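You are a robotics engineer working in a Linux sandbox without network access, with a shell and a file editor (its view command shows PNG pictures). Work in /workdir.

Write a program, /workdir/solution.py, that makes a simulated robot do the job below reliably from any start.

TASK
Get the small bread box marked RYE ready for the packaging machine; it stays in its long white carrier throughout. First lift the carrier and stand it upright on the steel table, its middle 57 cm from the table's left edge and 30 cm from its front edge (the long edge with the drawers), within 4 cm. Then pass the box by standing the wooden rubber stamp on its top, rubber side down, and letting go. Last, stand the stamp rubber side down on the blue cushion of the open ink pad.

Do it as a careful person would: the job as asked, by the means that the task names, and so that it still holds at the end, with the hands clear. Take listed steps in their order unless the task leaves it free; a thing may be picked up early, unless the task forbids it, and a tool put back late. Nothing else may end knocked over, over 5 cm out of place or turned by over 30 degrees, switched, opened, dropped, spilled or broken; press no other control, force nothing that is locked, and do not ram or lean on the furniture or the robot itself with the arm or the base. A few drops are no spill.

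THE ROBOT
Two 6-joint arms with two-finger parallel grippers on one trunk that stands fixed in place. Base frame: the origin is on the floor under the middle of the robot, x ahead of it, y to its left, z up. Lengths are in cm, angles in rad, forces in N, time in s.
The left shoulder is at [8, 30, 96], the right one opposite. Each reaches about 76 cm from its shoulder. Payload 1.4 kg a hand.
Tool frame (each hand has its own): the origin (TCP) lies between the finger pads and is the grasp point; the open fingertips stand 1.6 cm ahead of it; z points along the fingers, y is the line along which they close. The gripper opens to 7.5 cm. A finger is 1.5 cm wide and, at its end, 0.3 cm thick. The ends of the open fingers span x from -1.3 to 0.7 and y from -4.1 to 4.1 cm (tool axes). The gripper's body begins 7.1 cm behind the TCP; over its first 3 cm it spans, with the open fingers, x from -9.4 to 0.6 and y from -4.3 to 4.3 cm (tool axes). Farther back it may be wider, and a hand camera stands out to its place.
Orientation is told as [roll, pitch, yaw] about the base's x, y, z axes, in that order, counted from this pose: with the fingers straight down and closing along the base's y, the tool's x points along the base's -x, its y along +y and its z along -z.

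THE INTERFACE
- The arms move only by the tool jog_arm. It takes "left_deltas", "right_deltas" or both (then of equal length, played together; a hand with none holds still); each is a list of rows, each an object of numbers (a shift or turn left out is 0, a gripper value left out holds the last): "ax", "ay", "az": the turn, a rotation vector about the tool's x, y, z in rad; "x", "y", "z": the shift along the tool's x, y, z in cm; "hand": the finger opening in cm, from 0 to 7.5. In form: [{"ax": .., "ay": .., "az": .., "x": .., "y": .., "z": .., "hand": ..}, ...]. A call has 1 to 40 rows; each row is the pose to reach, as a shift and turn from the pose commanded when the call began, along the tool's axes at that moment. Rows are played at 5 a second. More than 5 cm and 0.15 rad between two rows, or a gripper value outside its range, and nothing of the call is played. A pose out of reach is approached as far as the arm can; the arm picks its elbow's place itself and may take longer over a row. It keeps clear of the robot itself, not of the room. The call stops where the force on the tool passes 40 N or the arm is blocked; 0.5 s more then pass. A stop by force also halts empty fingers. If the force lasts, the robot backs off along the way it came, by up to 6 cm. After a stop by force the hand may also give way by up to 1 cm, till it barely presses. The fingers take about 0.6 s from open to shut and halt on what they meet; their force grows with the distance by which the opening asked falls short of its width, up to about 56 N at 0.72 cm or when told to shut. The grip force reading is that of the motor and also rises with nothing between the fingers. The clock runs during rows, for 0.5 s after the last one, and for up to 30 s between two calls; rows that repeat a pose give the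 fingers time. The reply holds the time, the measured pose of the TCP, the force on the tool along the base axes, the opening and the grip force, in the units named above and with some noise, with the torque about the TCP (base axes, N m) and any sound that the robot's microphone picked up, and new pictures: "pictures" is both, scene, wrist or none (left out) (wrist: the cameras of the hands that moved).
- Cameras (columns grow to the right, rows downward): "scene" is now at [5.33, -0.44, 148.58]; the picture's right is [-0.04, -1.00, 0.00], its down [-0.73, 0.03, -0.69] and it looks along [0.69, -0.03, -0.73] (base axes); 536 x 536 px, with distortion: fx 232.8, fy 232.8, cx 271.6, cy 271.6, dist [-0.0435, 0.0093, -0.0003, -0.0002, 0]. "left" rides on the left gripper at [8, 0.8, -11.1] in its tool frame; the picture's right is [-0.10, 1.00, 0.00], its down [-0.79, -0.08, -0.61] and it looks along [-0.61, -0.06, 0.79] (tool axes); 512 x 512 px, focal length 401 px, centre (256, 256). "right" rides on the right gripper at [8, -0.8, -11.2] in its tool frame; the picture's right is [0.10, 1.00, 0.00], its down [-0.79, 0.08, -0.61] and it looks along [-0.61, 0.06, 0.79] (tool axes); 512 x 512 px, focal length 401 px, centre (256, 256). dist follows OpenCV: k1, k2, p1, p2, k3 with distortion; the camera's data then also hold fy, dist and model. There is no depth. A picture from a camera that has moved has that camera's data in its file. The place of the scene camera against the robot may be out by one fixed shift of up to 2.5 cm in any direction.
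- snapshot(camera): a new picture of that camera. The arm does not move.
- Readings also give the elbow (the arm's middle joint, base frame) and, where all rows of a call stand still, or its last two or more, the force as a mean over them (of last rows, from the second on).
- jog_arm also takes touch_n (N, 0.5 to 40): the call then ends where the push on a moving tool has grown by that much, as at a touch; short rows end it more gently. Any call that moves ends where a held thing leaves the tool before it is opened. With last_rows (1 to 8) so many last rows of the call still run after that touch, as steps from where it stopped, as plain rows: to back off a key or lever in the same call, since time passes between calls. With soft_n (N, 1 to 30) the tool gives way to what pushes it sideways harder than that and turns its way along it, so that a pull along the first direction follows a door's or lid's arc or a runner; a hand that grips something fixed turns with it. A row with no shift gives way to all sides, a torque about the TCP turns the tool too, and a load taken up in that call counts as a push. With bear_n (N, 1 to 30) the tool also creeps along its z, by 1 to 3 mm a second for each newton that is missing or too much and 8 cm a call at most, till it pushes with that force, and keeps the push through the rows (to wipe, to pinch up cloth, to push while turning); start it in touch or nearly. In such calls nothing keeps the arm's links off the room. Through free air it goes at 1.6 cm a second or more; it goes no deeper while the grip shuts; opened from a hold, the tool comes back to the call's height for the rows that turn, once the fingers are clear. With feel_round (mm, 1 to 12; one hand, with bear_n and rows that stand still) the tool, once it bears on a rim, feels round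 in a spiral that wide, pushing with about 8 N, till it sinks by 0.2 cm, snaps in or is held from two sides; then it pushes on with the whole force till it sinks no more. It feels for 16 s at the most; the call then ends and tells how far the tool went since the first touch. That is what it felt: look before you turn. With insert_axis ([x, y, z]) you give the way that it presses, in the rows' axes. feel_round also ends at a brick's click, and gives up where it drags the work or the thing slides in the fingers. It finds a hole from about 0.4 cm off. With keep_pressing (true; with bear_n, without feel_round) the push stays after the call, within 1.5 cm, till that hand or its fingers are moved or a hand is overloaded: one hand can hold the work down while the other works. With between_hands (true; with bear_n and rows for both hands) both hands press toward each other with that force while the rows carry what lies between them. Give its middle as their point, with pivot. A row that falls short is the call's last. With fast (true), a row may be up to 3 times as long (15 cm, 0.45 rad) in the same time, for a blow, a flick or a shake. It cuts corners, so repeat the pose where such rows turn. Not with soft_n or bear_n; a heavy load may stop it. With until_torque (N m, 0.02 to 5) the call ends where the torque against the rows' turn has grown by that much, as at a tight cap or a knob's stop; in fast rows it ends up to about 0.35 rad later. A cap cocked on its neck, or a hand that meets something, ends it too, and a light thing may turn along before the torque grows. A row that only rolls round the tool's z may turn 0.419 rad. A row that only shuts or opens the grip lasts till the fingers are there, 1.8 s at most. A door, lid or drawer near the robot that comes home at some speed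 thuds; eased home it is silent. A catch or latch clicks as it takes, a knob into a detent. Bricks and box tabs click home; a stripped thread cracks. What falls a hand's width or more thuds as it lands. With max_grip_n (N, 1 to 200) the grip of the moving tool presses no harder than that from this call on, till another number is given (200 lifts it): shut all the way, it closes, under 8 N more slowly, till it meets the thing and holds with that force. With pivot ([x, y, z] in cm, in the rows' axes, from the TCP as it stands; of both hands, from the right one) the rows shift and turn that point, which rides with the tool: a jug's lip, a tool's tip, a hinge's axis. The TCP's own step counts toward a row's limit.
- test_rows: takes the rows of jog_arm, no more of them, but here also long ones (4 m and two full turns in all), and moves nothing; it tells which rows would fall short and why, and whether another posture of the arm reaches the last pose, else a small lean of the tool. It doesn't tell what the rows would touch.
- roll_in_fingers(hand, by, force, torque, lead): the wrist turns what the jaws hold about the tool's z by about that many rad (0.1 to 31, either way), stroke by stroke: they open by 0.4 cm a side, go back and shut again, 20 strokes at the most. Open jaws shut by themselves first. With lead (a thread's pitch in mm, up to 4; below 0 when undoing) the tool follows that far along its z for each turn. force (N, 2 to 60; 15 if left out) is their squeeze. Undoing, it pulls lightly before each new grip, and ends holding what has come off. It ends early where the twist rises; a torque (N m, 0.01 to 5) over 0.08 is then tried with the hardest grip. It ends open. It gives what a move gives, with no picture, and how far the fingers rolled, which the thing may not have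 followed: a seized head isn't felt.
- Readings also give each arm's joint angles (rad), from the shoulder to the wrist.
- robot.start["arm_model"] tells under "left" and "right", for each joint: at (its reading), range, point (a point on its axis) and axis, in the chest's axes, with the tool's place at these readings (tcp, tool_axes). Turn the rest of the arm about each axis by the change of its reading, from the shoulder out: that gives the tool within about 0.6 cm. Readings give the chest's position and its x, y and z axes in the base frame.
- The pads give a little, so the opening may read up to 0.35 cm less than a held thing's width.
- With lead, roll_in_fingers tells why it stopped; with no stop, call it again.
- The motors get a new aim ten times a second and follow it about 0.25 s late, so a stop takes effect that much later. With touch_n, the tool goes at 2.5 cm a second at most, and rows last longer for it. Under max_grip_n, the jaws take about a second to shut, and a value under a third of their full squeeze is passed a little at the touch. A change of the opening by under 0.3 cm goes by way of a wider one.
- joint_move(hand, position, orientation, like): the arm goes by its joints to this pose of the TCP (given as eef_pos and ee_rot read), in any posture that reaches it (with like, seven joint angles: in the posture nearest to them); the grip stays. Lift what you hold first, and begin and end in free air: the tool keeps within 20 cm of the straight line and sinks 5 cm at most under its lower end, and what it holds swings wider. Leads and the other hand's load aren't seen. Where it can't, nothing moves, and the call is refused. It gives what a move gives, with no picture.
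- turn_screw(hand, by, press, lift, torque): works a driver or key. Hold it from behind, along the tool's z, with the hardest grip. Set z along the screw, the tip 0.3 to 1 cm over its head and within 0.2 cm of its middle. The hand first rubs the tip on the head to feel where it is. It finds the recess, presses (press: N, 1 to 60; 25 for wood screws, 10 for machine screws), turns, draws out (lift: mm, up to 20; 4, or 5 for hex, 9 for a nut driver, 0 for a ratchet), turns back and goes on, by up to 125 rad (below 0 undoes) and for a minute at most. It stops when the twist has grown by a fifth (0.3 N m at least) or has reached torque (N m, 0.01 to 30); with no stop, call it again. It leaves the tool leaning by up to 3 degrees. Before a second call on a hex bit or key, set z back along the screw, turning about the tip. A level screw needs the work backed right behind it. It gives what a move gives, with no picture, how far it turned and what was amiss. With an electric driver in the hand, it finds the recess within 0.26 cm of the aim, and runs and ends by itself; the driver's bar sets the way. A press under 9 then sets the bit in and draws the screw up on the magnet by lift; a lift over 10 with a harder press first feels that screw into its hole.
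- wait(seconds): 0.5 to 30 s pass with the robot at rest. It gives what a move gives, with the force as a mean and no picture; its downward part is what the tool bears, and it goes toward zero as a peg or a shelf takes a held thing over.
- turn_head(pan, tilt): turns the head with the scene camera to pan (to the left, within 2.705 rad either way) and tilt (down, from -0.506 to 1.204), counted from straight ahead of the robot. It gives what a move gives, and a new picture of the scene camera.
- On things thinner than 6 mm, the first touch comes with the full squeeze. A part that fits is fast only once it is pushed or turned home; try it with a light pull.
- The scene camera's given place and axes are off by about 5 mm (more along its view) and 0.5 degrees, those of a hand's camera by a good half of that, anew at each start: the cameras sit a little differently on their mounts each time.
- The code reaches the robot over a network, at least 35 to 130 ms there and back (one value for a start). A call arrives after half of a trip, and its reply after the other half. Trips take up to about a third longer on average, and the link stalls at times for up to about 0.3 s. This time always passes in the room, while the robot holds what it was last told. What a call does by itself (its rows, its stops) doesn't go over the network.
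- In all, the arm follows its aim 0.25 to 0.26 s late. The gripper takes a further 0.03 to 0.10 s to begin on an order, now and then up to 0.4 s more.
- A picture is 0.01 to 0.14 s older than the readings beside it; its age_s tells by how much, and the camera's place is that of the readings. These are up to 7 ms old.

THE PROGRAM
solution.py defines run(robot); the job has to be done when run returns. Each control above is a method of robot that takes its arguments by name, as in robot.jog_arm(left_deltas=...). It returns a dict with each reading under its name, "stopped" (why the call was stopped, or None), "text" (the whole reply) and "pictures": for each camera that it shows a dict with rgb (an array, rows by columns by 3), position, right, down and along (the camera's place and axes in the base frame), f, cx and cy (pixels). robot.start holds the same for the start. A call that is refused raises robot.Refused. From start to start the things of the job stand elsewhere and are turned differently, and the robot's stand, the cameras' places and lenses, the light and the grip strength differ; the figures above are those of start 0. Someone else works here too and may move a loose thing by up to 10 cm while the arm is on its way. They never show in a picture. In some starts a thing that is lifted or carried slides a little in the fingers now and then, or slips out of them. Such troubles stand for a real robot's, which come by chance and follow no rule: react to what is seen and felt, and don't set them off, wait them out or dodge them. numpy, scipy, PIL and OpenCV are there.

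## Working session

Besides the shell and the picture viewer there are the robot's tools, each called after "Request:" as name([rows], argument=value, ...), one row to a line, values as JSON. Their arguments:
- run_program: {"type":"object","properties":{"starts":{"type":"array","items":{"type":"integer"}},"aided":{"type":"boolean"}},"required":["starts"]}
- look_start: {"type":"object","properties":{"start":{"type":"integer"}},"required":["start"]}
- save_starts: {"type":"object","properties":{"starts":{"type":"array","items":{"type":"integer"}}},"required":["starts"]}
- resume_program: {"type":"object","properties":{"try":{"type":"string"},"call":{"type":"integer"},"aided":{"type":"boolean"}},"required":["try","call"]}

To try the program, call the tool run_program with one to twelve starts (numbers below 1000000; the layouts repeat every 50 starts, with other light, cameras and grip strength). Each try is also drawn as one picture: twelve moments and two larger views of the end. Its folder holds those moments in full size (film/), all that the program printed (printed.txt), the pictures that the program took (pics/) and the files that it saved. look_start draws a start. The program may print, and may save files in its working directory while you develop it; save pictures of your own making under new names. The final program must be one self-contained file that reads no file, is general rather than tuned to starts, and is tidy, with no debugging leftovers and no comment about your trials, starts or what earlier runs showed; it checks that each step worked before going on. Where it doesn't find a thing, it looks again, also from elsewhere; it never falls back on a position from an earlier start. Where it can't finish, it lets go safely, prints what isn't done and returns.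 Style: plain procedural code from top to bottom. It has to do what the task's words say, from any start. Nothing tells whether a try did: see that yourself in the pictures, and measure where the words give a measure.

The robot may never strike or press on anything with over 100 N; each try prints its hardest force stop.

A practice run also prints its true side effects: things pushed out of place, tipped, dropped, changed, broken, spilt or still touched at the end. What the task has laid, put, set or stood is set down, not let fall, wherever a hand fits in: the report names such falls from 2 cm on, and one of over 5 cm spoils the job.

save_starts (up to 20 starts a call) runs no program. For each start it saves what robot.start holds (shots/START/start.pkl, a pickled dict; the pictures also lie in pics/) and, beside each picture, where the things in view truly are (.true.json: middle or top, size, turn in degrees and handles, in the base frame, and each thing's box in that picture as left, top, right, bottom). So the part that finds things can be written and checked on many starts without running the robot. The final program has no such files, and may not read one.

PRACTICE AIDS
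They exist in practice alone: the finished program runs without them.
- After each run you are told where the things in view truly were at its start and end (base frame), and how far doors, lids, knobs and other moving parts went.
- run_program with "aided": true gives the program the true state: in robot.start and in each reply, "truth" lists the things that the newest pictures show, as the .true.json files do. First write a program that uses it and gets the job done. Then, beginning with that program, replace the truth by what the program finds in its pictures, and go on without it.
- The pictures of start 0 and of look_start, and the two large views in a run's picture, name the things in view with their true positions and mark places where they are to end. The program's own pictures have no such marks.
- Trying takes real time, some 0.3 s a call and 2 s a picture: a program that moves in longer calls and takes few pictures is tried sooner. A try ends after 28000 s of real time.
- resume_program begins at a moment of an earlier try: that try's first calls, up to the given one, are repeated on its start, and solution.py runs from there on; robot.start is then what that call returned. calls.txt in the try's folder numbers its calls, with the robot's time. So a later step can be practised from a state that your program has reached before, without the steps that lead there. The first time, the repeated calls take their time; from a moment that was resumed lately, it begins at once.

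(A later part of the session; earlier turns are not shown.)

View /workdir/dev/a41.png

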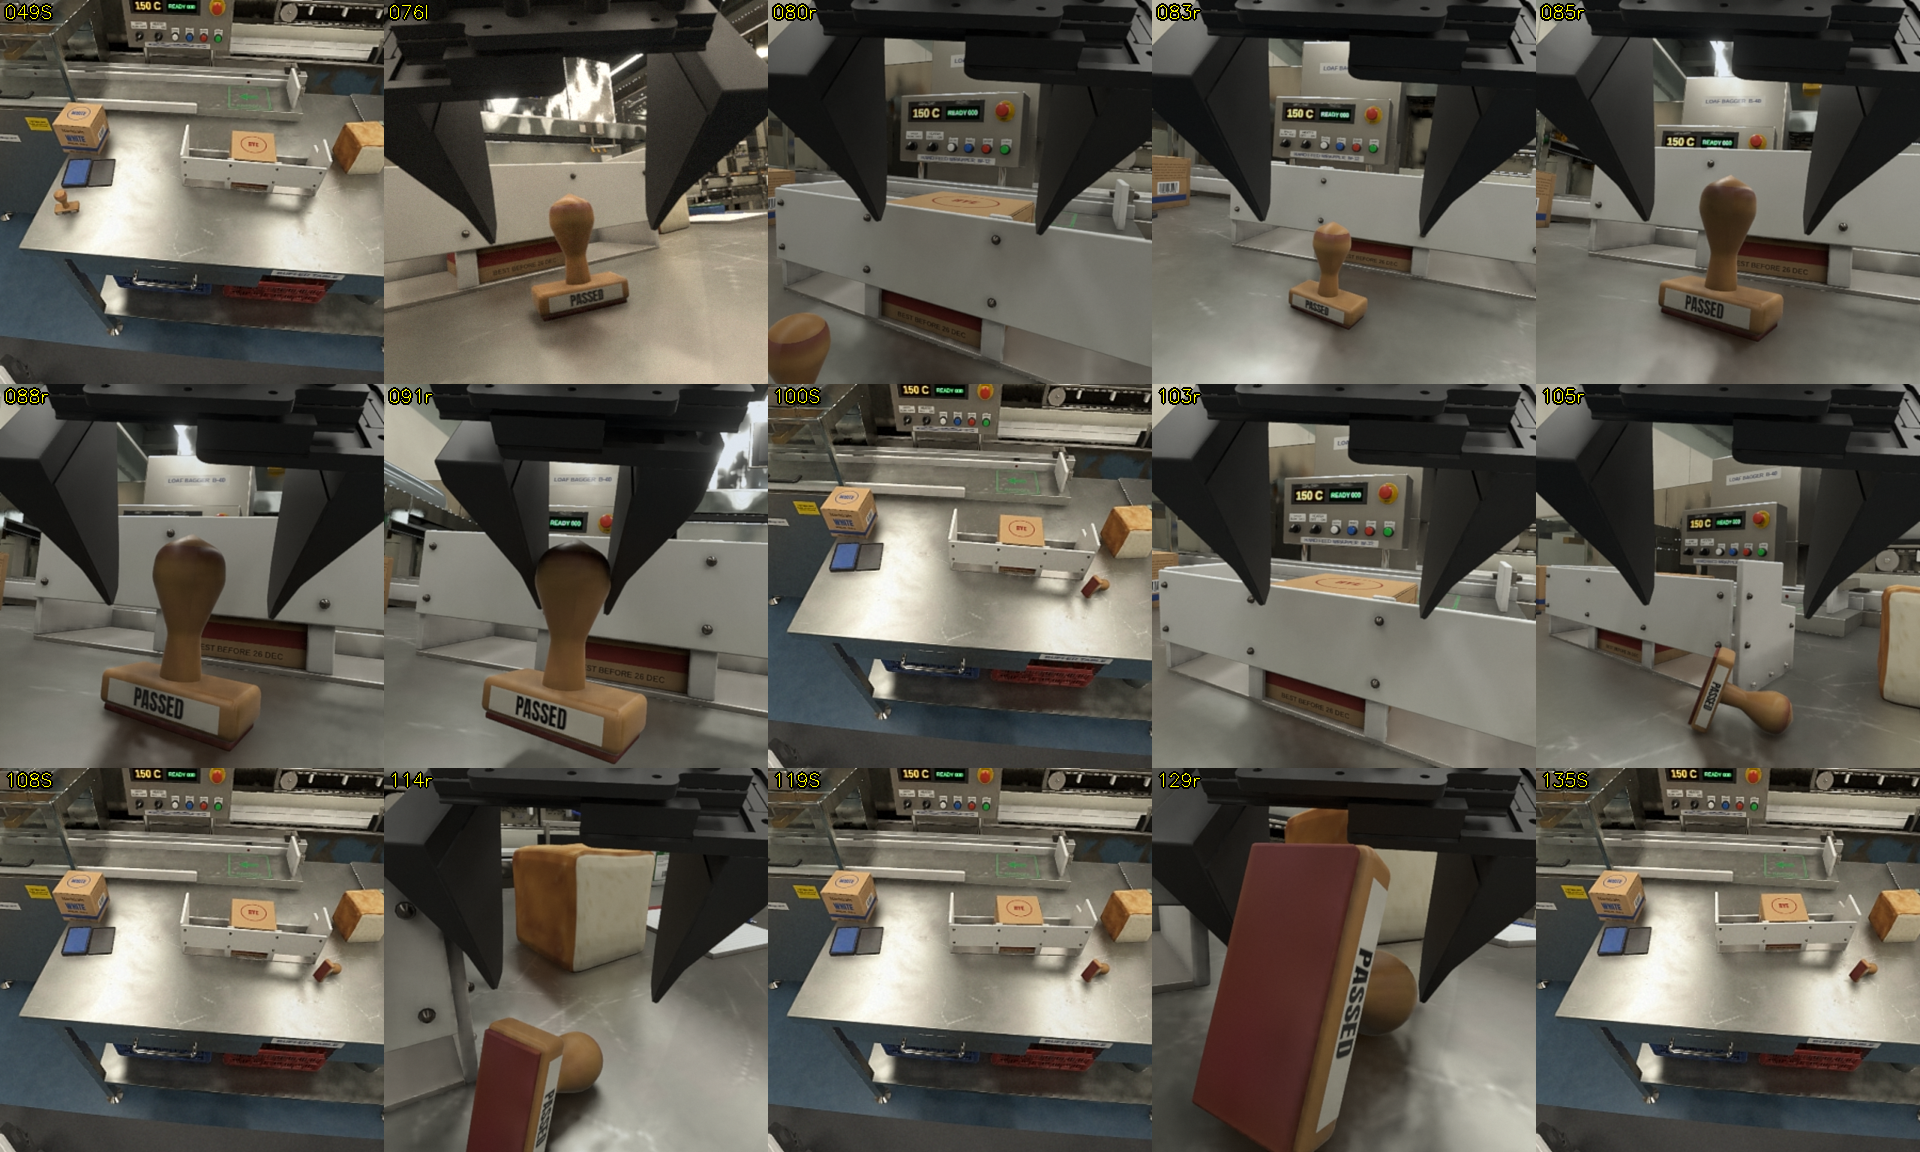

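View /workdir/dev/a45.png

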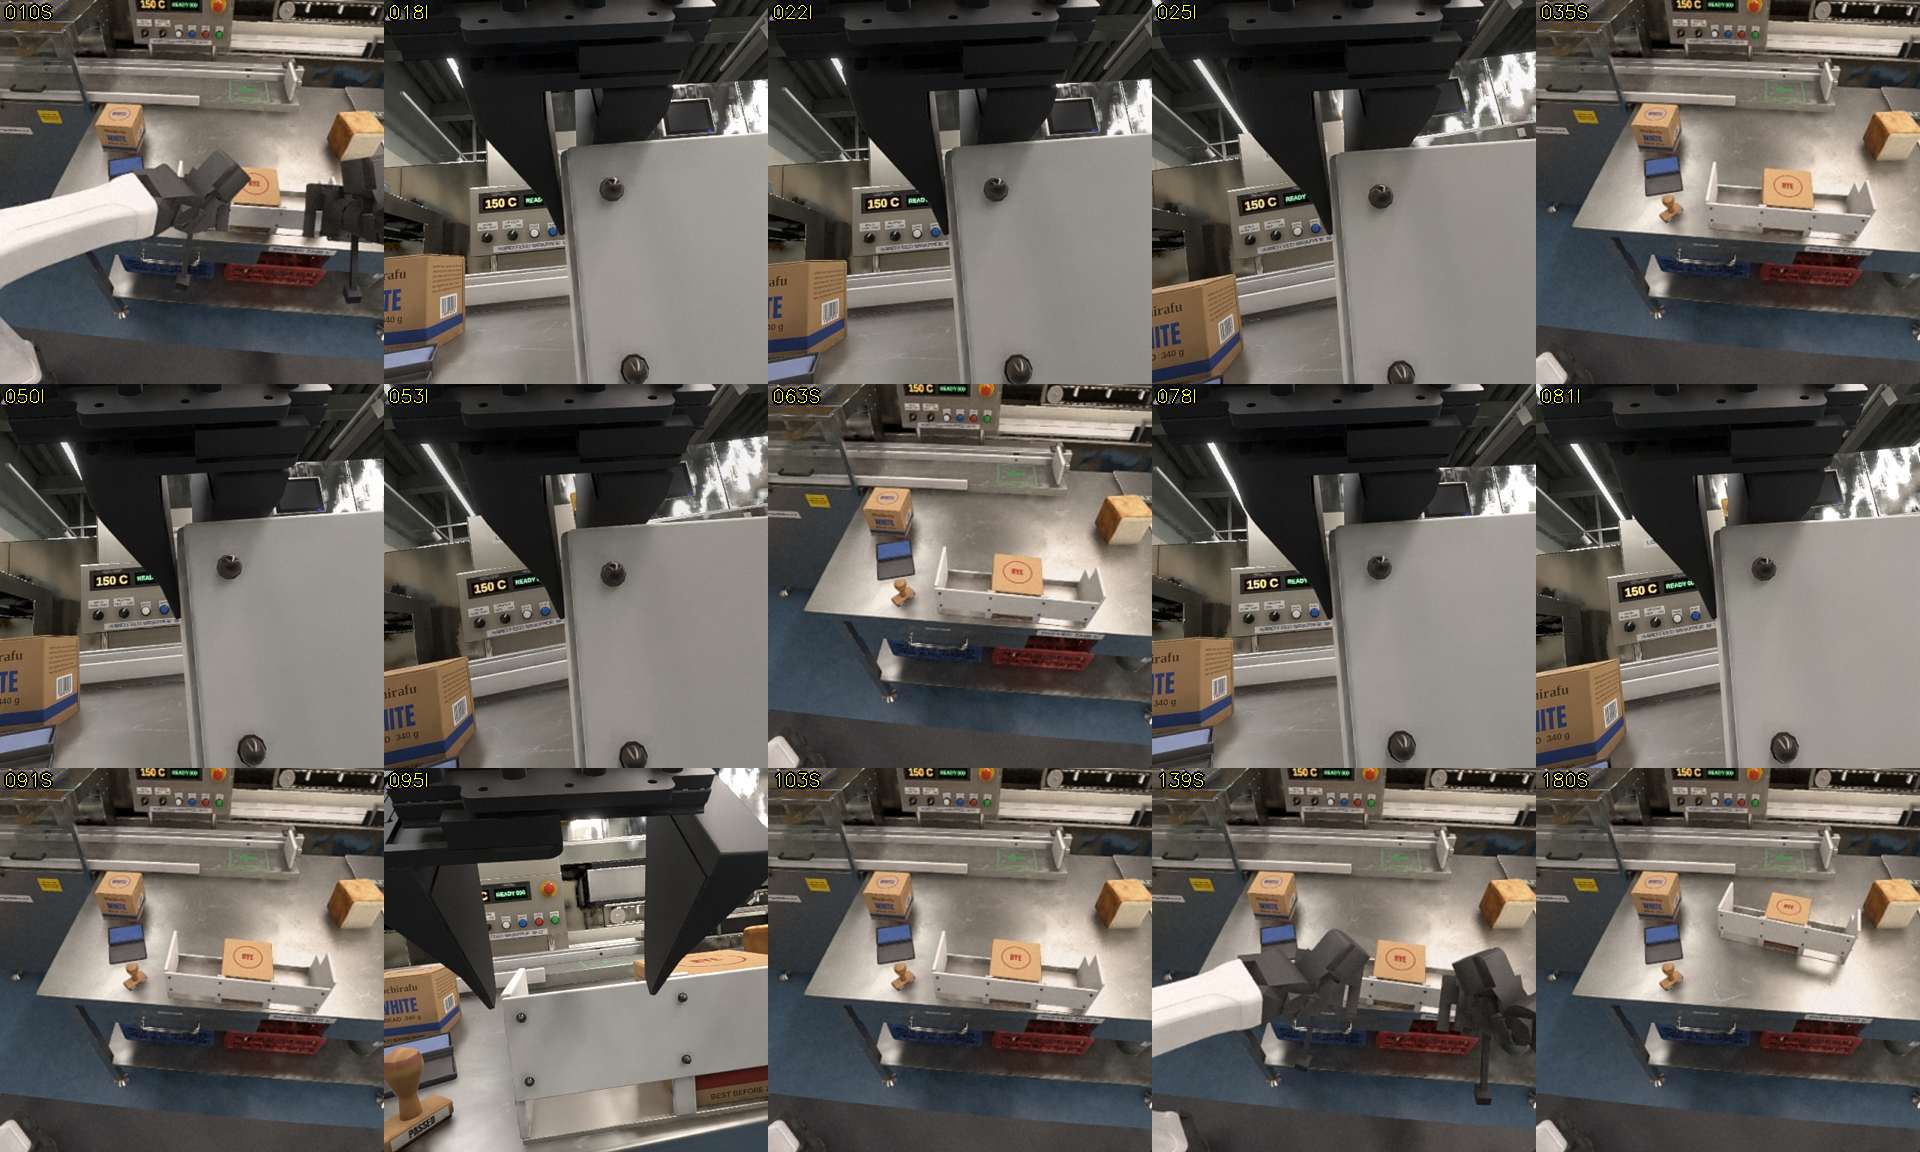

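```bash
cd /workdir/dev; cat p_move.py
```

```text
# ---------------------------------------------------------------- keeping clear of things

def obstacles(with_stamp=True):
    """What stands in the way, as blocks: a level pose, half widths, and the height of the top."""
    def block(frame, x, y, half, top):
        return (frame[0] + frame[1] @ [x, y, 0.0], frame[1]), np.array(half), TABLE_Z + top

    blocks = [block(box, 0, 0, [BOX_HALF, BOX_HALF], BOX_TOP) for box in scene.get("boxes", [])]
    if "table" in scene:
        blocks.append(block(scene["table"], 50, -100, [50, 100], 0.0))
    if "carrier" in scene:
        blocks.append(block(scene["carrier"], 0, 0, CARRIER_HALF, FRONT_WALL_TOP))
        blocks.append(block(scene["carrier"], 0, END_WALL_Y["right"], [CARRIER_HALF[0], 0.5], RIGHT_WALL_TOP))
    if "cushion" in scene:
        blocks.append(block(scene["cushion"], 0, 0, PAD_HALF, CUSHION_TOP + 0.2))
    if with_stamp and "stamp" in scene:
        foot, knob = scene["stamp"][0], knob_of(scene["stamp"])
        frame = (foot + knob) / 2, turn(bearing(knob - foot))
        blocks.append(block(frame, 0, 0, [gap((foot,), (knob,)) / 2 + 3, 3], max(knob[2], foot[2]) + 2 - TABLE_Z))
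    return blocks


def lift_needed(pose, points, blocks, margin):
    """How far a tool pose must rise for these points of the tool's frame to clear the blocks by a margin."""
    points = pose[0] + points @ pose[1].T
    lift = -np.inf
    for frame, half, top in blocks:
        over = np.all(np.abs((points - frame[0]) @ frame[1][:, :2]) < half + margin, axis=1)
        lift = max(lift, top + margin - points[over, 2].min(initial=np.inf))
    return lift


def hop(hand, start, goal, points, blocks, margin=3.0):
    """Waypoints along the straight line from start to goal, raised just enough to pass over the blocks."""
    line = [between(start, goal, share) for share in np.linspace(0, 1, 25)]
    droop = 1.0 + max(state["reads_high"][hand], 0.0)
    heights = np.array([pose[0][2] + max(lift_needed(pose, points, blocks, margin) + droop, 0) for pose in line])
    for first, last in itertools.combinations(range(len(line)), 2):
        chord = np.linspace(heights[first], heights[last], last - first + 1)
        heights[first:last + 1] = np.maximum(heights[first:last + 1], chord)
    return [(np.r_[pose[0][:2], height], pose[1]) for pose, height in zip(line, heights)] + [goal]


# ---------------------------------------------------------------- moving

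def measured(hand):
    reading = state["reading"]
    return np.array(reading[hand + "_eef_pos"]), from_readings(reading[hand + "_ee_rot"])


def opening(hand):
    return state["reading"][hand + "_gripper_width"]


def paced(paths, step, caution):
    """Poses for the rows along the hands' paths from where they are commanded now, easing in and out.

    An arm that is nearly stretched strays from its readings unless it goes slowly.
    """
    fine, lengths = {}, []
    for hand, path in paths.items():
        path, shares = [state["aim"][hand]] + path, np.linspace(0, 1, 2 + 24 // len(path))[1:]
        path = fine[hand] = path[:1] + [in_reach(hand, between(*ends, share))
                                        for ends in zip(path, path[1:]) for share in shares]
        root = np.sqrt([max(spare_reach(hand, pose), 0.1) + 0.05 for pose in path])
        lengths += [np.abs(np.diff(8.0 * root - caution * step / root)) + 1e-6,
                    [np.linalg.norm(b[0] - a[0]) for a, b in zip(path, path[1:])],
                    [32 * Rotation.from_matrix(b[1] @ a[1].T).magnitude() for a, b in zip(path, path[1:])]]
    marks = np.r_[0, np.cumsum(np.max(lengths, axis=0))]
    speeds = np.r_[0.5, np.ones(int(marks[-1] / step)), 0.6, 0.25] if marks[-1] > 0.1 else np.ones(1)
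    stops = np.interp(marks[-1] * np.cumsum(speeds) / speeds.sum(), marks, np.arange(len(marks)))
    legs = np.minimum(stops.astype(int), len(marks) - 2)
    return {hand: [between(path[leg], path[leg + 1], stop - leg) for leg, stop in zip(legs, stops)]
            for hand, path in fine.items()}


def follow(paths, step=3.0, width=None, hold=0, caution=9.0, **options):
    """Command the hands along lists of poses. False if a call was cut short."""
    aim, grip = state["aim"], {} if width is None else {"hand": width}
    paths = {hand: path + path[-1:] * hold for hand, path in paced(paths, step, caution).items()}
    for first in range(0, max(map(len, paths.values())), 40):
        for hand, path in paths.items():
            rows = [relative(aim[hand], pose) for pose in path[first:first + 40]]
            rows = [[*shift.tolist(), *Rotation.from_matrix(axes).as_rotvec().tolist()] for shift, axes in rows]
            options[hand + "_deltas"] = [dict(zip(("x", "y", "z", "ax", "ay", "az"), row), **grip) for row in rows]
        reading = state["reading"] = state["robot"].jog_arm(**options)
        if reading["stopped"] or "out of reach" in reading["text"]:
            aim.update({hand: measured(hand) for hand in paths})
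            state["adrift"].update(paths)
            return False
        aim.update({hand: path[first:first + 40][-1] for hand, path in paths.items()})
    return True


def send(goals, **options):
    return follow({hand: [goal] for hand, goal in goals.items()}, **options)


def settle(goals, within):
    """Make up for what the soft joints fall short of their goals in free air."""
    for _ in range(3):
        errors = {hand: goal[0] - measured(hand)[0] for hand, goal in goals.items()}
        errors = {hand: error for hand, error in errors.items() if np.linalg.norm(error) > within}
        if not errors:
            break
        if any(np.linalg.norm(state["aim"][hand][0] - measured(hand)[0]) > 2.5 for hand in errors):
            return False
        if not send({hand: shifted(state["aim"][hand], 0.8 * error) for hand, error in errors.items()}, step=1.5):
            return False
    return True


def lower_onto(hand, goal):
    """Go down in short steps, keeping over the goal, until the hand no longer follows or has lost its hold."""
    for step in range(25):
        before = measured(hand)[0]
        aside = np.clip(0.7 * (goal[0] - before) * [1, 1, 0], -1.5, 1.5)
        send({hand: shifted(state["aim"][hand], aside - UP)}, step=0.7)
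        height = measured(hand)[0][2]
        borne = before[2] - height < 0.5 and (height < goal[0][2] + 2 or height > state["aim"][hand][0][2] + 3)
        if opening(hand) < 1.0 or (step and borne):
            return


def travel(goals):
    """Take empty hands to their goals, over whatever is in the way."""
    goals = {hand: in_reach(hand, goal, 1.2) for hand, goal in goals.items()}
    return any(follow({hand: hop(hand, state["aim"][hand], goal, HAND_POINTS, obstacles(), margin)
                       for hand, goal in goals.items()}, step=4.0) for margin in (3.0, 6.0))


def set_jaws(hands, width, **options):
    return send({hand: state["aim"][hand] for hand in hands}, width=width, hold=3, **options)


def let_go(hands):
    """Stop pushing on what is held, and open the jaws. A free hand rests where it is commanded to."""
    send({hand: measured(hand) for hand in hands}, step=1.5)
    set_jaws(hands, OPEN)
    state["aim"].update({hand: measured(hand) for hand in state["adrift"].intersection(hands)})


def park(hands=HANDS):
    """Take the hands up and aside, out of the head's view of the table.

    After a call that was cut short the commanded pose is known only roughly; a move by the joints sets it anew.
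    """
    goals = {hand: (np.array([28.0, 48.0 * side, 110.0]), attitude(35, 25 * side))
             for hand, side in zip(HANDS, (1, -1)) if hand in hands}
    away = {hand: goal for hand, goal in goals.items() if np.linalg.norm(goal[0] - measured(hand)[0]) > 4}
    if away and not travel(away):
        return
    for hand in sorted(state["adrift"].intersection(hands)):
        angles = Rotation.from_matrix(goals[hand][1] @ from_readings(np.zeros(3))).as_euler("xyz")
        try:
            state["reading"] = state["robot"].joint_move(hand=hand, position=goals[hand][0].tolist(),
                                                         orientation=angles.tolist(),
                                                         like=list(state["reading"][hand + "_joint angles"]))
        except state["robot"].Refused:
            continue
        state["aim"][hand] = goals[hand]
        state["adrift"].remove(hand)


# ---------------------------------------------------------------- looking

def look(camera):
    """A new picture, with the camera's place put right. A hand's camera is gauged by the open fingers."""
    view, errors = prepared(state["robot"].snapshot(camera=camera)["pictures"][camera]), state["camera_errors"]
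    if camera in HANDS and camera not in errors and opening(camera) > OPEN - 0.1:
        error, quality = camera_error(view, measured(camera))
        trace("camera error", (camera, error, quality))
        if quality > SURE_FIT:
            errors[camera] = error
    view["eye"] -= measured(camera)[1] @ errors.get(camera, np.zeros(3)) if camera in HANDS else state["head_shift"]
    return view


def correct_head(shift):
    """Take a further shift off the place of the head's camera, and off all that it has seen."""
    state["head_shift"] = state["head_shift"] + shift
    for name, known in scene.items():
        scene[name] = [shifted(box, -shift) for box in known] if name == "boxes" else shifted(known, -shift)


def levelled(hand, pose):
    """A level thing's pose as a hand saw it, freed of the tilt by which that hand's readings are off."""
    error, tcp = spin(np.cross(pose[1][:, 2], UP)), measured(hand)[0]
    return tcp + error @ (pose[0] - tcp), turn(yaw_of((None, error @ pose[1])))


def first_unsearched(poses):
    """The first of these poses near which no hand has looked for the stamp in vain."""
    return next((pose for pose in poses if all(gap(pose, other) > 4 for other in state["searched"])), None)


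def note_things(view):
    """Enter what this picture of the head shows into the scene."""
    if "table" not in scene:
        table = table_corner(view)
        found = table and carrier_from_afar(view, table, height_spread=2.0)
        if not found:
            return {}
        correct_head(UP * (found[0][0][2] - TABLE_Z))
        view["eye"] -= state["head_shift"]
        scene["table"] = table_corner(view) or table
    seen = dict(zip(("carrier", "lid"), carrier_from_afar(view, scene["table"]) or ()))
    seen["cushion"] = cushion_from_afar(view, scene["table"])
    if "lid" in seen:
        seen["boxes"] = [box for box in loose_boxes(view, scene["table"]) if gap(box, seen["lid"]) > 9]
        seen["stamp"] = first_unsearched(stamp_from_afar(view, scene["table"], seen["boxes"] + [seen["lid"]]))
    return {name: pose for name, pose in seen.items() if pose is not None}


def survey(*needed):
    """Look the table over with the hands aside, in further directions till all that is needed has been seen."""
    park()
    seen = {}
    for pan, tilt in HEAD_VIEWS:
        state["reading"] = state["robot"].turn_head(pan=pan, tilt=tilt)
        view = prepared(state["reading"]["pictures"]["scene"])
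        view["eye"] -= state["head_shift"]
        seen = {**note_things(view), **seen}
        if all(name in seen for name in needed):
            break
    if "stamp" not in needed and "stamp" in scene and scene["stamp"][0][2] > TABLE_Z + 1:
        seen.pop("stamp", None)
    scene.update(seen)
    trace("survey", seen)
    return all(name in seen for name in needed)
```

```bash
cd /workdir/dev; cat p_head.py; cat p_dbg.py; cat build.sh final.py; wc -l p_*.py
```

```text
"""Move the bread carrier to its place, pass the RYE box with the stamp, put the stamp on the ink pad.

Lengths are in cm. Headings, dips and yaws are in degrees. A pose is a pair (position, rotation matrix).
The head camera finds things roughly; a hand's camera then measures them against that hand.
"""
import itertools

import cv2
import numpy as np
from scipy.optimize import least_squares
from scipy.spatial.transform import Rotation

STEPS = ("standing the carrier in its place", "passing the box", "standing the stamp on the ink pad")
HANDS = ("left", "right")
UP = np.array([0.0, 0.0, 1.0])

# The workplace
TABLE_Z = 86.0
GOAL_FROM_FRONT, GOAL_FROM_LEFT = 30.0, 57.0
BOX_TOP, BOX_HALF, RING_RADIUS = 11.5, 6.0, 3.1
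CUSHION_TOP, CUSHION_HALF = 1.4, np.array([5.0, 3.1])
PAD_HALF = np.array([5.5, 10.8])  # with the open lid, on whichever side it lies

# The carrier in its own frame: origin on the table under its middle, x to its back, y to its left
END_WALL_Y = {"left": 19.0, "right": -18.65}
FRONT_WALL_BACK, FRONT_WALL_TOP, RIGHT_WALL_TOP = -5.9, 11.85, 13.8
CARRIER_HALF = np.array([7.3, 19.35])
BOLT_GAP = 4.87
BOLTS = np.array([[-6.7, y, z] for y in (18.06, 6.19, -5.93, -17.03) for z in (10.33, 10.33 - BOLT_GAP)])
LID_IN_CARRIER = np.array([0.5, 0.1, 11.5])
LOAD_PER_HAND = 5.6
LIFT_HEIGHT, CARRY_HEIGHT = 6.0, 3.6  # at the outset, and where the arms are stretched

# The stamp in its own frame: origin in the middle of the rubber, x along the block
HANDLE = np.array([[1.6, 0.89], [3.64, 0.69], [5.37, 1.39], [5.98, 1.59], [6.9, 1.5], [7.34, 1.14], [7.8, 0.0]])
BLOCK_HALF, RUBBER_HALF = np.array([3.1, 1.6]), np.array([2.9, 1.4])
RUBBER_TOP, BLOCK_TOP, KNOB_Z, KNOB_RADIUS = 0.34, 1.6, 6.3, 1.59
STANDING = np.zeros(3), np.eye(3)
ON_ITS_SIDE = np.array([-3.0, 0.0, 1.6]), np.array([[0.0, 0.0, 1.0], [1.0, 0.0, 0.0], [0.0, 1.0, 0.0]])
ON_ITS_END = np.array([-2.4, 0.0, 3.4]), Rotation.from_euler("y", 107, degrees=True).as_matrix()
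RESTS = ((STANDING, 180), (ON_ITS_SIDE, 360), (ON_ITS_END, 360))

# The arms
SWIVEL = {"left": np.array([6.0, 30.0, 96.0]), "right": np.array([6.0, -30.0, 96.0])}
UPPER_ARM, FOREARM, WRIST_LINK = 26.4, 25.2, 7.4
WRIST_IN_TOOL = np.array([-4.4, 0.0, -16.6])
STIFFNESS = (1000.0, 8000.0, 8000.0)  # wrist, elbow, shoulder in N cm per rad
OPEN = 7.5
KNOB_IN_TOOL = np.array([-0.4, 0.0, -0.6])
FINGER_EDGE = np.array([[0.86, 5.58, -4.34], [0.78, 4.43, -1.37], [0.71, 3.92, 1.71], [0.36, 3.75, 1.54],
                        [-0.63, 3.75, 1.43], [-3.18, 3.75, -2.04]])  # of an open finger, as its camera sees it
HAND_POINTS = np.array([[x, y * side, z] for side in (-1, 1) for x, y, z in (
    (0.7, 4.1, 1.6), (-1.3, 4.1, 1.6), (0.7, 5.2, -3.0), (0.7, 6.3, -6.0),  # fingers
    (0.7, 6.3, -9.5), (0.7, 2.0, -7.5), (-9.4, 4.3, -7.1), (-9.4, 4.3, -11.0), (-1.0, 3.5, -17.0),  # body
    (4.5, 1.5, -12.0), (9.3, 2.3, -10.0), (9.0, 2.3, -13.0))])  # camera
DIPS, STEEP_DIPS, HEADINGS = (4, 9, 14, 18, 22, 26, 30, 35, 42), (50, 60, 72, 85, 92, 100), np.arange(-70, 91, 10)

# The cameras
SURE_FIT, GOOD_FIT, FAIR_FIT = 0.62, 0.5, 0.33
EDGE_GLARE = 0.4  # by how much the bright table seems to overlap the dark floor
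HEAD_VIEWS = ((0.08, 0.87), (0.3, 0.95), (-0.15, 0.8), (0.1, 1.1))

state = {}  # the robot, its last reading and the poses that its hands are commanded to
scene = {}  # the poses of the things, as last seen


# ---------------------------------------------------------------- development only
import pickle, traceback
DEBUG = 0
LOG, TRACE, TRUTH, LINES = [], [], {}, []
def fmt(x):
    if isinstance(x, dict): return '{' + ', '.join('%s: %s' % (k, fmt(v)) for k, v in x.items()) + '}'
    if isinstance(x, tuple) and len(x) == 2 and getattr(x[1], 'shape', 0) == (3, 3):
        return '<%.1f %.1f %.1f y%.0f t%.0f>' % (*x[0], yaw_of(x), tilt_of(x))
    if isinstance(x, (tuple, list)): return '(' + ', '.join(map(fmt, x)) + ')'
    if isinstance(x, np.ndarray): return str(x.round(2).tolist())
    if isinstance(x, (float, np.floating)): return '%.2f' % x
    return str(x)
def trace(name, value):
    TRACE.append((len(LOG) - 1, name, pickle.loads(pickle.dumps(value)))); LINES.append('>> %s %s' % (name, fmt(value)))
class Spy:
    def __init__(self, robot):
        self.robot = robot; self.start = robot.start; self.Refused = robot.Refused
        self.note('start', {}, robot.start)
    def note(self, name, kw, r):
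        LOG.append((name, {k: v for k, v in r.items() if k != 'pictures'}, list(r.get('pictures') or {}), dict(state.get('aim', {}))))
        n = len(LOG) - 1
        if name == 'jog_arm':
            for h in HANDS:
                if h + '_deltas' in kw:
                    R = from_readings(r[h + '_ee_rot'])
                    LINES.append('#%d %s %s dip %.0f hd %.0f q %.2f Fz %.0f w %.2f t %.0f' % (n, h[0], fmt(np.round(r[h + '_eef_pos'], 1)), np.degrees(np.arcsin(-R[2, 2])), bearing(np.cross(R[:, 1], UP)), r[h + '_joint angles'][3], r[h + '_force'][2], r[h + '_gripper_width'], r['clock']))
        elif name != 'start':
            LINES.append('#%d %s %s' % (n, name, list(kw.values())))
        for l in r['text'].split('\n'):
            if not l.startswith(('clock', 'left_', 'right_', 'chest', 'head', 'stops so far', 'taken')) and 'joints allow' not in l: LINES.append('   TEXT ' + l[:170])
        for t in r.get('truth', []):
            key = t['name'] + ('T' if 'top' in t else '')
            if key in ('walled loaf carrier', 'rubber stamp', 'ink padT', 'small white bread box', 'bread block'):
                now = (t.get('centre') or t['top'], t.get('yaw'), t.get('tilt'))
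                if TRUTH.get(key) != now: LINES.append('      = %s %s y%s t%s' % (key, *now))
                TRUTH[key] = now
    def __getattr__(self, name):
        def call(**kw):
            r = getattr(self.robot, name)(**kw); self.note(name, kw, r); return r
        return call
_run = run
def run(robot):
    try: _run(Spy(robot))
    except Exception:
        LINES.append(traceback.format_exc()); print('CRASH', traceback.format_exc()[-400:])
    finally:
        pickle.dump(LOG, open('log.pkl', 'wb')); pickle.dump(TRACE, open('trace.pkl', 'wb')); open('log.txt', 'w').write('\n'.join(LINES) + '\n')
cd /workdir/dev; cat p_head.py p_geo.py p_see.py p_find.py p_move.py p_plan.py p_job.py p_dbg.py > ../solution.py
"""final.py [out]: the parts without their debugging lines"""
import re,sys,ast
src=''.join(open('/workdir/dev/%s.py'%p).read() for p in 'p_head p_geo p_see p_find p_move p_plan p_job'.split())
src=''.join(l for l in src.splitlines(True) if not re.match(r'\s*(if DEBUG:|trace\()',l))
assert 'DEBUG' not in src and 'trace' not in src
tree=ast.parse(src)
for n,l in enumerate(src.splitlines(),1):
    if len(l)>120: print('long',n,len(l))
names=[n.id for n in ast.walk(tree) if isinstance(n,ast.Name) and isinstance(n.ctx,ast.Load)]
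for node in tree.body:
    defs=[node.name] if isinstance(node,ast.FunctionDef) else [n.id for n in ast.walk(node) if isinstance(n,ast.Name) and isinstance(n.ctx,ast.Store)] if isinstance(node,ast.Assign) else []
    for d in defs:
        if d not in names and d!='run': print('unused',d)
    if isinstance(node,ast.FunctionDef):
        loc={n.id for n in ast.walk(node) if isinstance(n,ast.Name) and isinstance(n.ctx,ast.Store)}|{a.arg for n in ast.walk(node) if isinstance(n,ast.arguments) for a in n.args}
        use={n.id for n in ast.walk(node) if isinstance(n,ast.Name) and isinstance(n.ctx,ast.Load)}
        if loc-use-{'_'}: print('unused local',node.name,loc-use-{'_'})
open(sys.argv[1] if len(sys.argv)>1 else '/workdir/solution.py','w').write(src);print(len(src.splitlines()),'lines')
  138 p_aid.py
   49 p_dbg.py
  388 p_find.py
  136 p_geo.py
   64 p_head.py
  281 p_job.py
  232 p_move.py
  302 p_plan.py
  149 p_see.py
 1739 total
```

```bash
cd /workdir/dev; cat p_plan.py
```

```text
# ---------------------------------------------------------------- carrying the carrier

def carrier_goal():
    return scene["table"][0] + scene["table"][1] @ [GOAL_FROM_FRONT, -GOAL_FROM_LEFT, 0.0]


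def off_goal():
    return np.linalg.norm((scene["carrier"][0] - carrier_goal())[:2])


def wall_grip(hand, dip):
    """A pinch on an end wall, in the carrier's frame, with the inner finger just over the front wall."""
    depth = np.interp(dip, (15, 35), (2.9, 4.2)) if hand == "left" else 4.0
    slope = np.radians(dip)
    z = FRONT_WALL_TOP + (0.0 if hand == "left" else 0.4) - depth * np.tan(slope) + 0.65 / np.cos(slope)
    return np.array([FRONT_WALL_BACK + depth, END_WALL_Y[hand], z]), attitude(dip, 0)


def plan_carry():
    """The pose to stand the carrier in and the grips to hold it by, which keep both arms within reach."""
    goal = carrier_goal()
    nearer = toward_arm("left", goal)
    others = [block for block in obstacles() if block[2] > TABLE_Z and gap(block[0], scene["carrier"]) > 19]
    rim = rectangle_outline(CARRIER_HALF)(UP)[::4, :3]
    plans = []
    for short, yaw in itertools.product(np.arange(0, 3.5, 0.4), range(-4, 17, 4)):
        end = goal + short * nearer, scene["table"][1] @ turn(yaw)
        crowded = sum(lift_needed(end, rim, others, margin) > 0 for margin in (0.5, 1.5))
        cost = 0.4 * short ** 2 + 0.04 * abs(yaw) + 2.0 * crowded
        grips = {}
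        for hand, dips, weight in (("left", (35, 30, 25, 20, 15), 0.04), ("right", (30, 20, 10), 0.015)):
            poses = [placed(end, wall_grip(hand, dip)) for dip in dips]
            costs = [weight * (dips[0] - dip) + min(strain(hand, pose), 50 - 10 * min(spare_reach(hand, pose), 0))
                     for dip, pose in zip(dips, poses)]
            cost, grips[hand] = cost + min(costs), wall_grip(hand, dips[np.argmin(costs)])
        plans.append((cost, end, grips))
    return min(plans, key=lambda plan: plan[0])[1:]


def carrier_by_hands():
    """Bring both hands before the carrier and measure it against each. None if it isn't found."""
    for back, height in ((14.0, 15.0), (17.0, 15.5), (15.0, 17.0)):
        carrier = scene["carrier"]
        travel({hand: placed(carrier, (np.array([-back, y, height]), attitude(43, 0)))
                for hand, y in zip(HANDS, (13.0, -12.5))})
        scene.update(zip(("carrier", "lid"), carrier_from_afar(look("scene"), scene["table"]) or ()))
        if gap(carrier, scene["carrier"]) < 2:
            seen = {hand: carrier_close(look(hand), scene["carrier"]) for hand in HANDS}
            if all(seen.values()) and gap(*seen.values()) < 7:
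                seen = {hand: (levelled(hand, pose)[0], pose[1]) for hand, pose in seen.items()}
                state["reads_high"] = {hand: pose[0][2] - TABLE_Z for hand, pose in seen.items()}
                correct_head((scene["carrier"][0] - between(*seen.values(), 0.5)[0]) * [1, 1, 0])
                return seen
    return None


def pinch_walls(seen, grips):
    """Take hold of both end walls of the carrier as each hand has seen it."""
    above = {}
    for hand, grip in grips.items():
        level = seen[hand][0], turn(yaw_of(seen[hand]))
        above[hand] = placed(level, shifted(grip, 3.0 * UP))[0], between(level, seen[hand], 0.8)[1] @ grip[1]
    if not (follow({hand: [backed_off((pose[0], state["aim"][hand][1]), 12.0, 3.5), backed_off(pose, 4.0, 2.8), pose]
                    for hand, pose in above.items()}, step=2.5) and settle(above, 0.5)):
        return False
    send({hand: shifted(state["aim"][hand], -3.7 * UP) for hand in HANDS}, step=1.0)
    set_jaws(HANDS, 0.0, max_grip_n=200)
    return all(0.4 < opening(hand) < 1.3 for hand in HANDS)


def within_reach(frame, grips):
    """The frame, drawn toward the robot as far as the arms need in order to hold it."""
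    nearer = toward_arm("left", frame[0])
    for short in np.arange(0, 12, 0.2):
        trial = shifted(frame, nearer * short)
        if all(spare_reach(hand, placed(trial, grip)) > 0.15 for hand, grip in grips.items()):
            break
    return trial


def wall_level(hand, grip):
    """How high the nearest bolt lies in the hand's picture, in cm: it sinks as the wall slides in the fingers."""
    if opening(hand) < 0.4:
        return None
    view, tool = look(hand), measured(hand)
    view.update(eye=placed(grip, relative(tool, (view["eye"], tool[1])))[0], axes=view["axes"] @ tool[1] @ grip[1].T)
    return bolt_level(view, BOLTS[0 if hand == "left" else 6])


def lift_and_stand(end, grips):
    """Carry the pinched carrier low over the table and stand it down. False if it slid in a hand on the way.

    It pauses to watch the grips. A loaded arm that rests far behind its command counts as blocked, though;
    once that has happened, the carrier goes in one sweep.
    """
    start = scene["carrier"]
    held = {hand: relative(start, measured(hand)) for hand in HANDS}
    levels = {hand: wall_level(hand, grips[hand]) for hand in HANDS}
    trim, slid = dict.fromkeys(HANDS, 0.0), dict.fromkeys(HANDS, 0.0)

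    def raised(frame, height):
        return within_reach(shifted(frame, height * UP), held)

    def holding(hand, frame):
        return shifted(placed(frame, held[hand]), slid[hand] * UP)

    def bearing_up(hand, frame):
        return shifted(against_sag(hand, holding(hand, frame), LOAD_PER_HAND), trim[hand] * UP)

    first = raised(start, np.interp(gap(start, end), (5, 14), (CARRY_HEIGHT, LIFT_HEIGHT)))
    last = raised(end, CARRY_HEIGHT)
    shares = np.linspace(0, 1, int(gap(first, last) / 4.5 + 1.6))
    way = [raised(start, 2.0)] + [between(first, last, share) for share in shares]
    while way and not state["blocked"]:
        frame = way.pop(0)
        if not send({hand: bearing_up(hand, frame) for hand in HANDS}, step=2.4, caution=0):
            state["blocked"] = "blocked" in state["reading"]["text"]
            break
        for hand in HANDS:
            trim[hand] = np.clip(trim[hand] + 0.4 * (holding(hand, frame)[0] - measured(hand)[0])[2], -1.5, 2.0)
            level = wall_level(hand, grips[hand])
            if opening(hand) < 0.4:
                slid[hand] = CARRY_HEIGHT
            elif level is not None and levels[hand] is not None:  # either bolt of the pair may have been seen
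                slid[hand] = max(wrap(levels[hand] - level - 1.4, BOLT_GAP) + 1.4, 0.0)
        trace("carry", (levels, slid))
        if max(slid.values()) > 1.2:
            break
    else:
        frame = raised(end, -0.3)
        follow({hand: [bearing_up(hand, each) for each in way + [raised(end, 1.0)]] + [holding(hand, frame)]
                for hand in HANDS}, step=1.8, caution=0)
    scene["carrier"] = np.r_[frame[0][:2], TABLE_Z], frame[1]
    for _ in range(2):
        floors = {hand: TABLE_Z + held[hand][0][2] + slid[hand] for hand in HANDS if opening(hand) > 0.4}
        if any(measured(hand)[0][2] > floor + 0.5 for hand, floor in floors.items()):
            send({hand: (np.r_[measured(hand)[0][:2], floor - 0.5], measured(hand)[1])
                  for hand, floor in floors.items()}, step=1.5, caution=0)
    return max(slid.values()) <= 1.2


def release_walls():
    let_go(HANDS)
    follow({hand: [backed_off(measured(hand), 2.0, 4.5), backed_off(measured(hand), 12.0, 7.0)] for hand in HANDS},
           step=2.0)


def place_carrier():
    """The first step. True once the carrier has been lifted and stands in its place."""
    lifted = False
    for attempt in range(10):
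        seen = carrier_by_hands()
        trace("carrier by hands", seen)
        end, grips = plan_carry()
        trace("carry plan", (end, grips))
        carried = False
        if seen:
            if pinch_walls(seen, grips):
                lifted, carried = True, lift_and_stand(end, grips)
            release_walls()
        if not survey("carrier"):
            return False
        trace("off goal", scene["carrier"][0] - carrier_goal())
        if lifted and (carried or attempt > 4) and off_goal() < min(3.1 + 0.15 * attempt, 4.0):
            return True
    return False


# ---------------------------------------------------------------- planning the stamp's way

def on_knob(knob, axes):
    return knob - axes @ KNOB_IN_TOOL, axes


def stance_cost(hand, pose, blocks):
    """The cost of holding the knob at this tool pose, by the arm's posture and by how near it comes to things."""
    cost = strain(hand, shifted(pose, 2.0 * UP))
    if np.isfinite(cost):
        cost += 4.0 * np.exp(-spare_reach(hand, shifted(pose, (3.5 + max(state["reads_high"][hand], 0)) * UP)) / 1.2)
        points = HAND_POINTS + (HAND_POINTS[:, 2:] > -4) * (3.0 * UP @ pose[1]) * (dip_of(pose) > 45)
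        poses = pose, drawn_back(pose, 4.0), drawn_back(pose, 8.0)
        for margin, penalty in ((3.0, 0.5), (2.0, 1.5), (1.0, np.inf)):
            if all(lift_needed(each, points, blocks, margin) <= 0 for each in poses):
                break
            cost += penalty
    return cost


def stance_costs(hand, foot, blocks):
    """For each dip and heading, the cost of holding the stamp with this hand while it stands at this place."""
    costs = np.full((len(DIPS), len(HEADINGS)), np.inf)
    for (row, dip), (column, heading) in itertools.product(enumerate(DIPS), enumerate(HEADINGS)):
        askew = heading - bearing(foot - SWIVEL[hand])
        if abs(askew) <= 48:
            pose = on_knob(foot + KNOB_Z * UP, attitude(dip, heading))
            costs[row, column] = stance_cost(hand, pose, blocks) + 0.0006 * askew ** 2 + 0.003 * (dip - 38) ** 2
    return costs


def missed_cost(hand, dip):
    """The extra cost of a pick that is like one that has just failed."""
    return sum(1.5 + 2.0 * (abs(dip - tried) < 3) for other, tried in state["missed"] if other == hand)


def free_spots():
    """Places near the table's front where the stamp can be set down on its way."""
    table = scene["table"]
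    spots = [table[0] + table[1] @ [x, -y, 0.0] for x in (6.0, 12.0) for y in np.arange(11.0, 85.0, 9.0)]
    raised = [block for block in obstacles(with_stamp=False) if block[2] > TABLE_Z]
    return [spot for spot in spots if lift_needed((spot, np.eye(3)), np.zeros((1, 3)), raised, 6.0) < 0]


def plan_righting(blocks):
    """A move that stands the lying stamp up, or else one that lays it down handier for that. None if there is none."""
    stamp, spots, plans = scene["stamp"], free_spots(), []
    for hand, dip, askew in itertools.product(HANDS, STEEP_DIPS, (0, -30, 30, 150, 180, 210)):
        pick = on_knob(knob_of(stamp), attitude(dip, bearing(stamp[1][:, 2]) + askew))
        cost = stance_cost(hand, pick, blocks) + missed_cost(hand, dip) + 0.04 * abs(wrap(askew)) + 0.02 * (92 - dip)
        if not np.isfinite(cost):
            continue
        for spot in spots:
            outward = bearing(spot - SWIVEL[hand])
            for heading in range(-45, 46, 15) if askew == 0 and dip > 80 else ():
                put = on_knob(spot + KNOB_Z * UP, attitude(dip - tilt_of(stamp) + 7, heading))
                plans.append((cost + stance_cost(hand, put, blocks), (hand, "table", spot, pick[1], put[1])))
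            for heading in outward + np.arange(-90, 91, 30):
                knob = spot + UP * KNOB_RADIUS + 3.0 * turn(heading - askew)[:, 0]
                put = on_knob(knob, attitude(dip, heading))
                then = min(strain(other, on_knob(knob, attitude(85, bearing(knob - SWIVEL[other])))) for other in HANDS)
                extra = 8.0 + then + 0.0004 * wrap(heading - askew - outward, 360) ** 2
                if np.isfinite(extra):
                    move = hand, "table", placed(put, relative(pick, stamp))[0], pick[1], put[1]
                    plans.append((cost + extra + stance_cost(hand, put, blocks), move))
    cost, plan = min(plans, key=lambda plan: plan[0], default=(np.inf, None))
    trace("righting plan", plan and (cost, *plan[:3], dip_of(plan[2:4]), heading_of(plan[2:4]), dip_of(plan[3:]), heading_of(plan[3:])))
    return plan if np.isfinite(cost) else None


def plan_stamp(blocks, passed):
    """The first move of the cheapest way to the box's lid, unless it is passed, and on to the cushion, or None.

    The knob is round, so each move may turn the stamp; in the end it has to lie along the cushion.
    """
    stamp, lid, cushion = scene["stamp"], scene["lid"], scene.get("cushion")
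    places = [("here", stamp[0], 0.0)]
    places += [("table", spot, 1.0 * (relative(scene["table"], (spot, UP))[0][0] < 9)) for spot in free_spots()]
    if not passed:
        places.append(("lid", lid[0], 0.0))
        places += [("lid", lid[0] + off * toward_arm(hand, lid[0]), off ** 2 / 4)
                   for hand in HANDS for off in (1.4, 2.7)]
    if cushion:
        places.append(("cushion", cushion[0], 0.0))
    kinds = np.array([kind for kind, _, _ in places])
    stances = np.array([[stance_costs(hand, foot, blocks) for _, foot, _ in places] for hand in HANDS])
    stances[:, 0] += np.array([[missed_cost(hand, dip) for dip in DIPS] for hand in HANDS])[..., None]
    turns = np.rint((HEADINGS - HEADINGS[:, None]) / 10).astype(int) % 18
    # moves[hand, from, to, dip, heading at the pick, heading at the place]
    moves = stances[:, :, None, :, :, None] + stances[:, None, :, :, None, :] + 3.0
    moves += np.array([extra for _, _, extra in places])[:, None, None, None]
    moves[:, :, 0] = np.inf
    by_turn = np.stack([moves[..., turns == k].min(axis=(0, 3, 4), initial=np.inf) for k in range(18)], axis=-1)
    onward = (np.arange(18)[:, None] + np.arange(18)) % 18

    def costs_on(arrived, through):
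        """For each place and turn so far, the cost still to come for a stamp that has just been stood there."""
        costs = arrived
        for _ in range(3):
            leaving = (by_turn[:, :, None] + costs[:, onward]).min(axis=(1, 3))
            costs = np.where(np.isin(kinds, through)[:, None], leaving, arrived)
        return costs, leaving

    to_come = np.full((len(places), 18), np.inf)
    if cushion:
        askew = np.abs(wrap(yaw_of(stamp) + 10 * np.arange(18) - yaw_of(cushion)))
        to_come[-1] = np.where(askew < 11, 0.1 * askew, np.inf)
    to_come, leaving = costs_on(to_come, ["table"])
    if not passed:
        yaws = np.radians(yaw_of(stamp) + 10 * np.arange(18) - yaw_of(lid))
        depths = RUBBER_HALF @ np.abs([np.cos(yaws), np.sin(yaws)])
        fronts = np.array([gap((foot,), lid) for _, foot, _ in places])[:, None] + depths
        on_lid = np.minimum(leaving, 100.0) + np.maximum(fronts - BOX_HALF + 2.2, 0.0) ** 2
        to_come = costs_on(np.where((kinds == "lid")[:, None], on_lid, np.inf), ["table"])[0]
    first = moves[:, 0] + to_come[:, turns][:, None]
    if cushion and gap(stamp, cushion) < 7:
        first[:, kinds == "cushion"] = np.inf  # the stamp hides a part of it, so it can't be measured
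    if not np.isfinite(first.min()):
        return None
    hand, place, dip, pick, put = np.unravel_index(first.argmin(), first.shape)
    trace("stamp plan", (HANDS[hand], places[place][0], places[place][1], DIPS[dip], HEADINGS[pick], HEADINGS[put], first.min()))
    return HANDS[hand], *places[place][:2], attitude(DIPS[dip], HEADINGS[pick]), attitude(DIPS[dip], HEADINGS[put])


def plan_move(passed):
    """The stamp's next move, with less room for the hand only where the stamp is tight against something."""
    for leeway in (0.0, 1.2, 2.4):
        blocks = [(frame, half - leeway, top) for frame, half, top in obstacles(with_stamp=False)]
        plan = plan_righting(blocks) if lying(scene["stamp"]) else plan_stamp(blocks, passed)
        if plan:
            return plan
    return None
```

```bash
cd /workdir; cp -r dev dev_backup_041; cd dev; bash build.sh; wc -l ../solution.py
```

```text
1601 ../solution.py
```

Request:
run_program(starts=[45,41,42], aided=true)

```text
start 45: the program ran to its end; ended at 204 s after 119 calls; force stops 0; side effects: none; picture: runs/042_start45/film.png
truly, at the start (base frame, cm): walled loaf carrier middle [50.1, -10.1, 92.9], turned 0.0 degrees; buffer table top [80.0, -24.0, 86.0], turned -90.0 degrees; rubber stamp middle [47.3, 20.5, 89.9], turned -40.0 degrees; small rye bread box middle [50.6, -10.0, 92.0], turned -90.0 degrees; ink pad top [64.7, 27.4, 87.4], turned 107.0 degrees; ink pad middle [61.2, 26.3, 86.8], turned 107.0 degrees; tool drawer middle [57.5, 11.0, 74.3], slid to 0.0 (shut 0.0, open 36.0); small white bread box middle [77.6, 31.0, 91.5], turned -92.0 degrees; supply drawer middle [57.5, -59.0, 74.3], slid to 0.0 (shut 0.0, open 36.0)
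truly, at the end (base frame, cm): walled loaf carrier middle [70.8, -9.9, 92.9], turned 1.0 degrees; buffer table top [80.0, -24.0, 86.0], turned -90.0 degrees; rubber stamp middle [64.6, 27.7, 91.3], turned -73.0 degrees; small rye bread box middle [71.2, -9.8, 92.0], turned -89.0 degrees; ink pad top [64.7, 27.4, 87.4], turned 107.0 degrees
truly, parts that move: tool drawer slides from 0 (shut) to 360 (open) mm: 0 at the start, 0 to 0 on the way, 0 at the end; supply drawer slides from 0 (shut) to 360 (open) mm: 0 at the start, 0 to 0 on the way, 0 at the end; feed pusher slides from 0 (shut) to 1280 (open) mm: 0 at the start, 0 to 0 on the way, 0 at the end
Done.

start 41: the program ran to its end; ended at 237 s after 138 calls; force stops 0; side effects: none; picture: runs/042_start41/film.png
truly, at the start (base frame, cm): walled loaf carrier middle [49.5, 1.4, 92.9], turned 0.0 degrees; buffer table top [75.0, -24.0, 86.0], turned -90.0 degrees; rubber stamp middle [48.5, 38.5, 89.9], turned -74.0 degrees; small rye bread box middle [50.0, 1.5, 92.0], turned -90.0 degrees; ink pad middle [62.3, 36.8, 86.8], turned -171.0 degrees; tool drawer middle [52.5, 11.0, 74.3], slid to 0.0 (shut 0.0, open 36.0); supply drawer middle [52.5, -59.0, 74.3], slid to 0.0 (shut 0.0, open 36.0); bread block middle [75.0, -45.0, 91.9]; small white bread box middle [77.0, 42.5, 91.5], turned -92.0 degrees
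truly, at the end (base frame, cm): walled loaf carrier middle [65.5, -10.7, 92.9], turned -2.0 degrees; buffer table top [75.0, -24.0, 86.0], turned -90.0 degrees; rubber stamp middle [61.4, 39.7, 91.3], turned 4.0 degrees; small rye bread box middle [66.0, -10.6, 92.0], turned -92.0 degrees; ink pad top [61.8, 40.4, 87.4], turned -171.0 degrees; ink pad middle [62.3, 36.8, 86.8], turned -171.0 degrees; supply drawer middle [52.5, -59.0, 74.3], slid to 0.0 (shut 0.0, open 36.0)
truly, parts that move: tool drawer slides from 0 (shut) to 360 (open) mm: 0 at the start, 0 to 0 on the way, 0 at the end; supply drawer slides from 0 (shut) to 360 (open) mm: 0 at the start, 0 to 0 on the way, 0 at the end; feed pusher slides from 0 (shut) to 1280 (open) mm: 0 at the start, 0 to 0 on the way, 0 at the end; tunnel guard lid turns from 0 (shut) to 195 (open) degrees: -0 at the start, -0 to -0 on the way, -0 at the end
Done.

start 42: the program ran to its end; ended at 269 s after 154 calls; force stops 0; side effects: none; picture: runs/042_start42/film.png
truly, at the start (base frame, cm): walled loaf carrier middle [54.5, -18.4, 92.9], turned 0.0 degrees; buffer table top [80.0, -39.0, 86.0], turned -90.0 degrees; rubber stamp middle [48.6, 13.6, 89.9], turned -103.0 degrees; small rye bread box middle [55.0, -18.3, 92.0], turned -90.0 degrees; ink pad top [67.6, 28.2, 87.4], turned 148.0 degrees; ink pad middle [65.7, 25.1, 86.8], turned 148.0 degrees; tool drawer middle [57.5, -4.0, 74.3], slid to 0.0 (shut 0.0, open 36.0); small white bread box middle [82.0, 22.7, 91.5], turned -92.0 degrees
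truly, at the end (base frame, cm): walled loaf carrier middle [70.1, -24.3, 92.9], turned 0.0 degrees; buffer table top [80.0, -39.0, 86.0], turned -90.0 degrees; rubber stamp middle [67.1, 27.8, 91.3], turned -30.0 degrees; small rye bread box middle [70.5, -24.1, 92.0], turned -90.0 degrees; ink pad top [67.6, 28.2, 87.4], turned 148.0 degrees
truly, parts that move: tool drawer slides from 0 (shut) to 360 (open) mm: 0 at the start, 0 to 0 on the way, 0 at the end; supply drawer slides from 0 (shut) to 360 (open) mm: 0 at the start, 0 to 0 on the way, 0 at the end; feed pusher slides from 0 (shut) to 1280 (open) mm: 0 at the start, 0 to 0 on the way, 0 at the end; tunnel guard lid turns from 0 (shut) to 195 (open) degrees: -0 at the start, -0 to -0 on the way, -0 at the end
Done.
```

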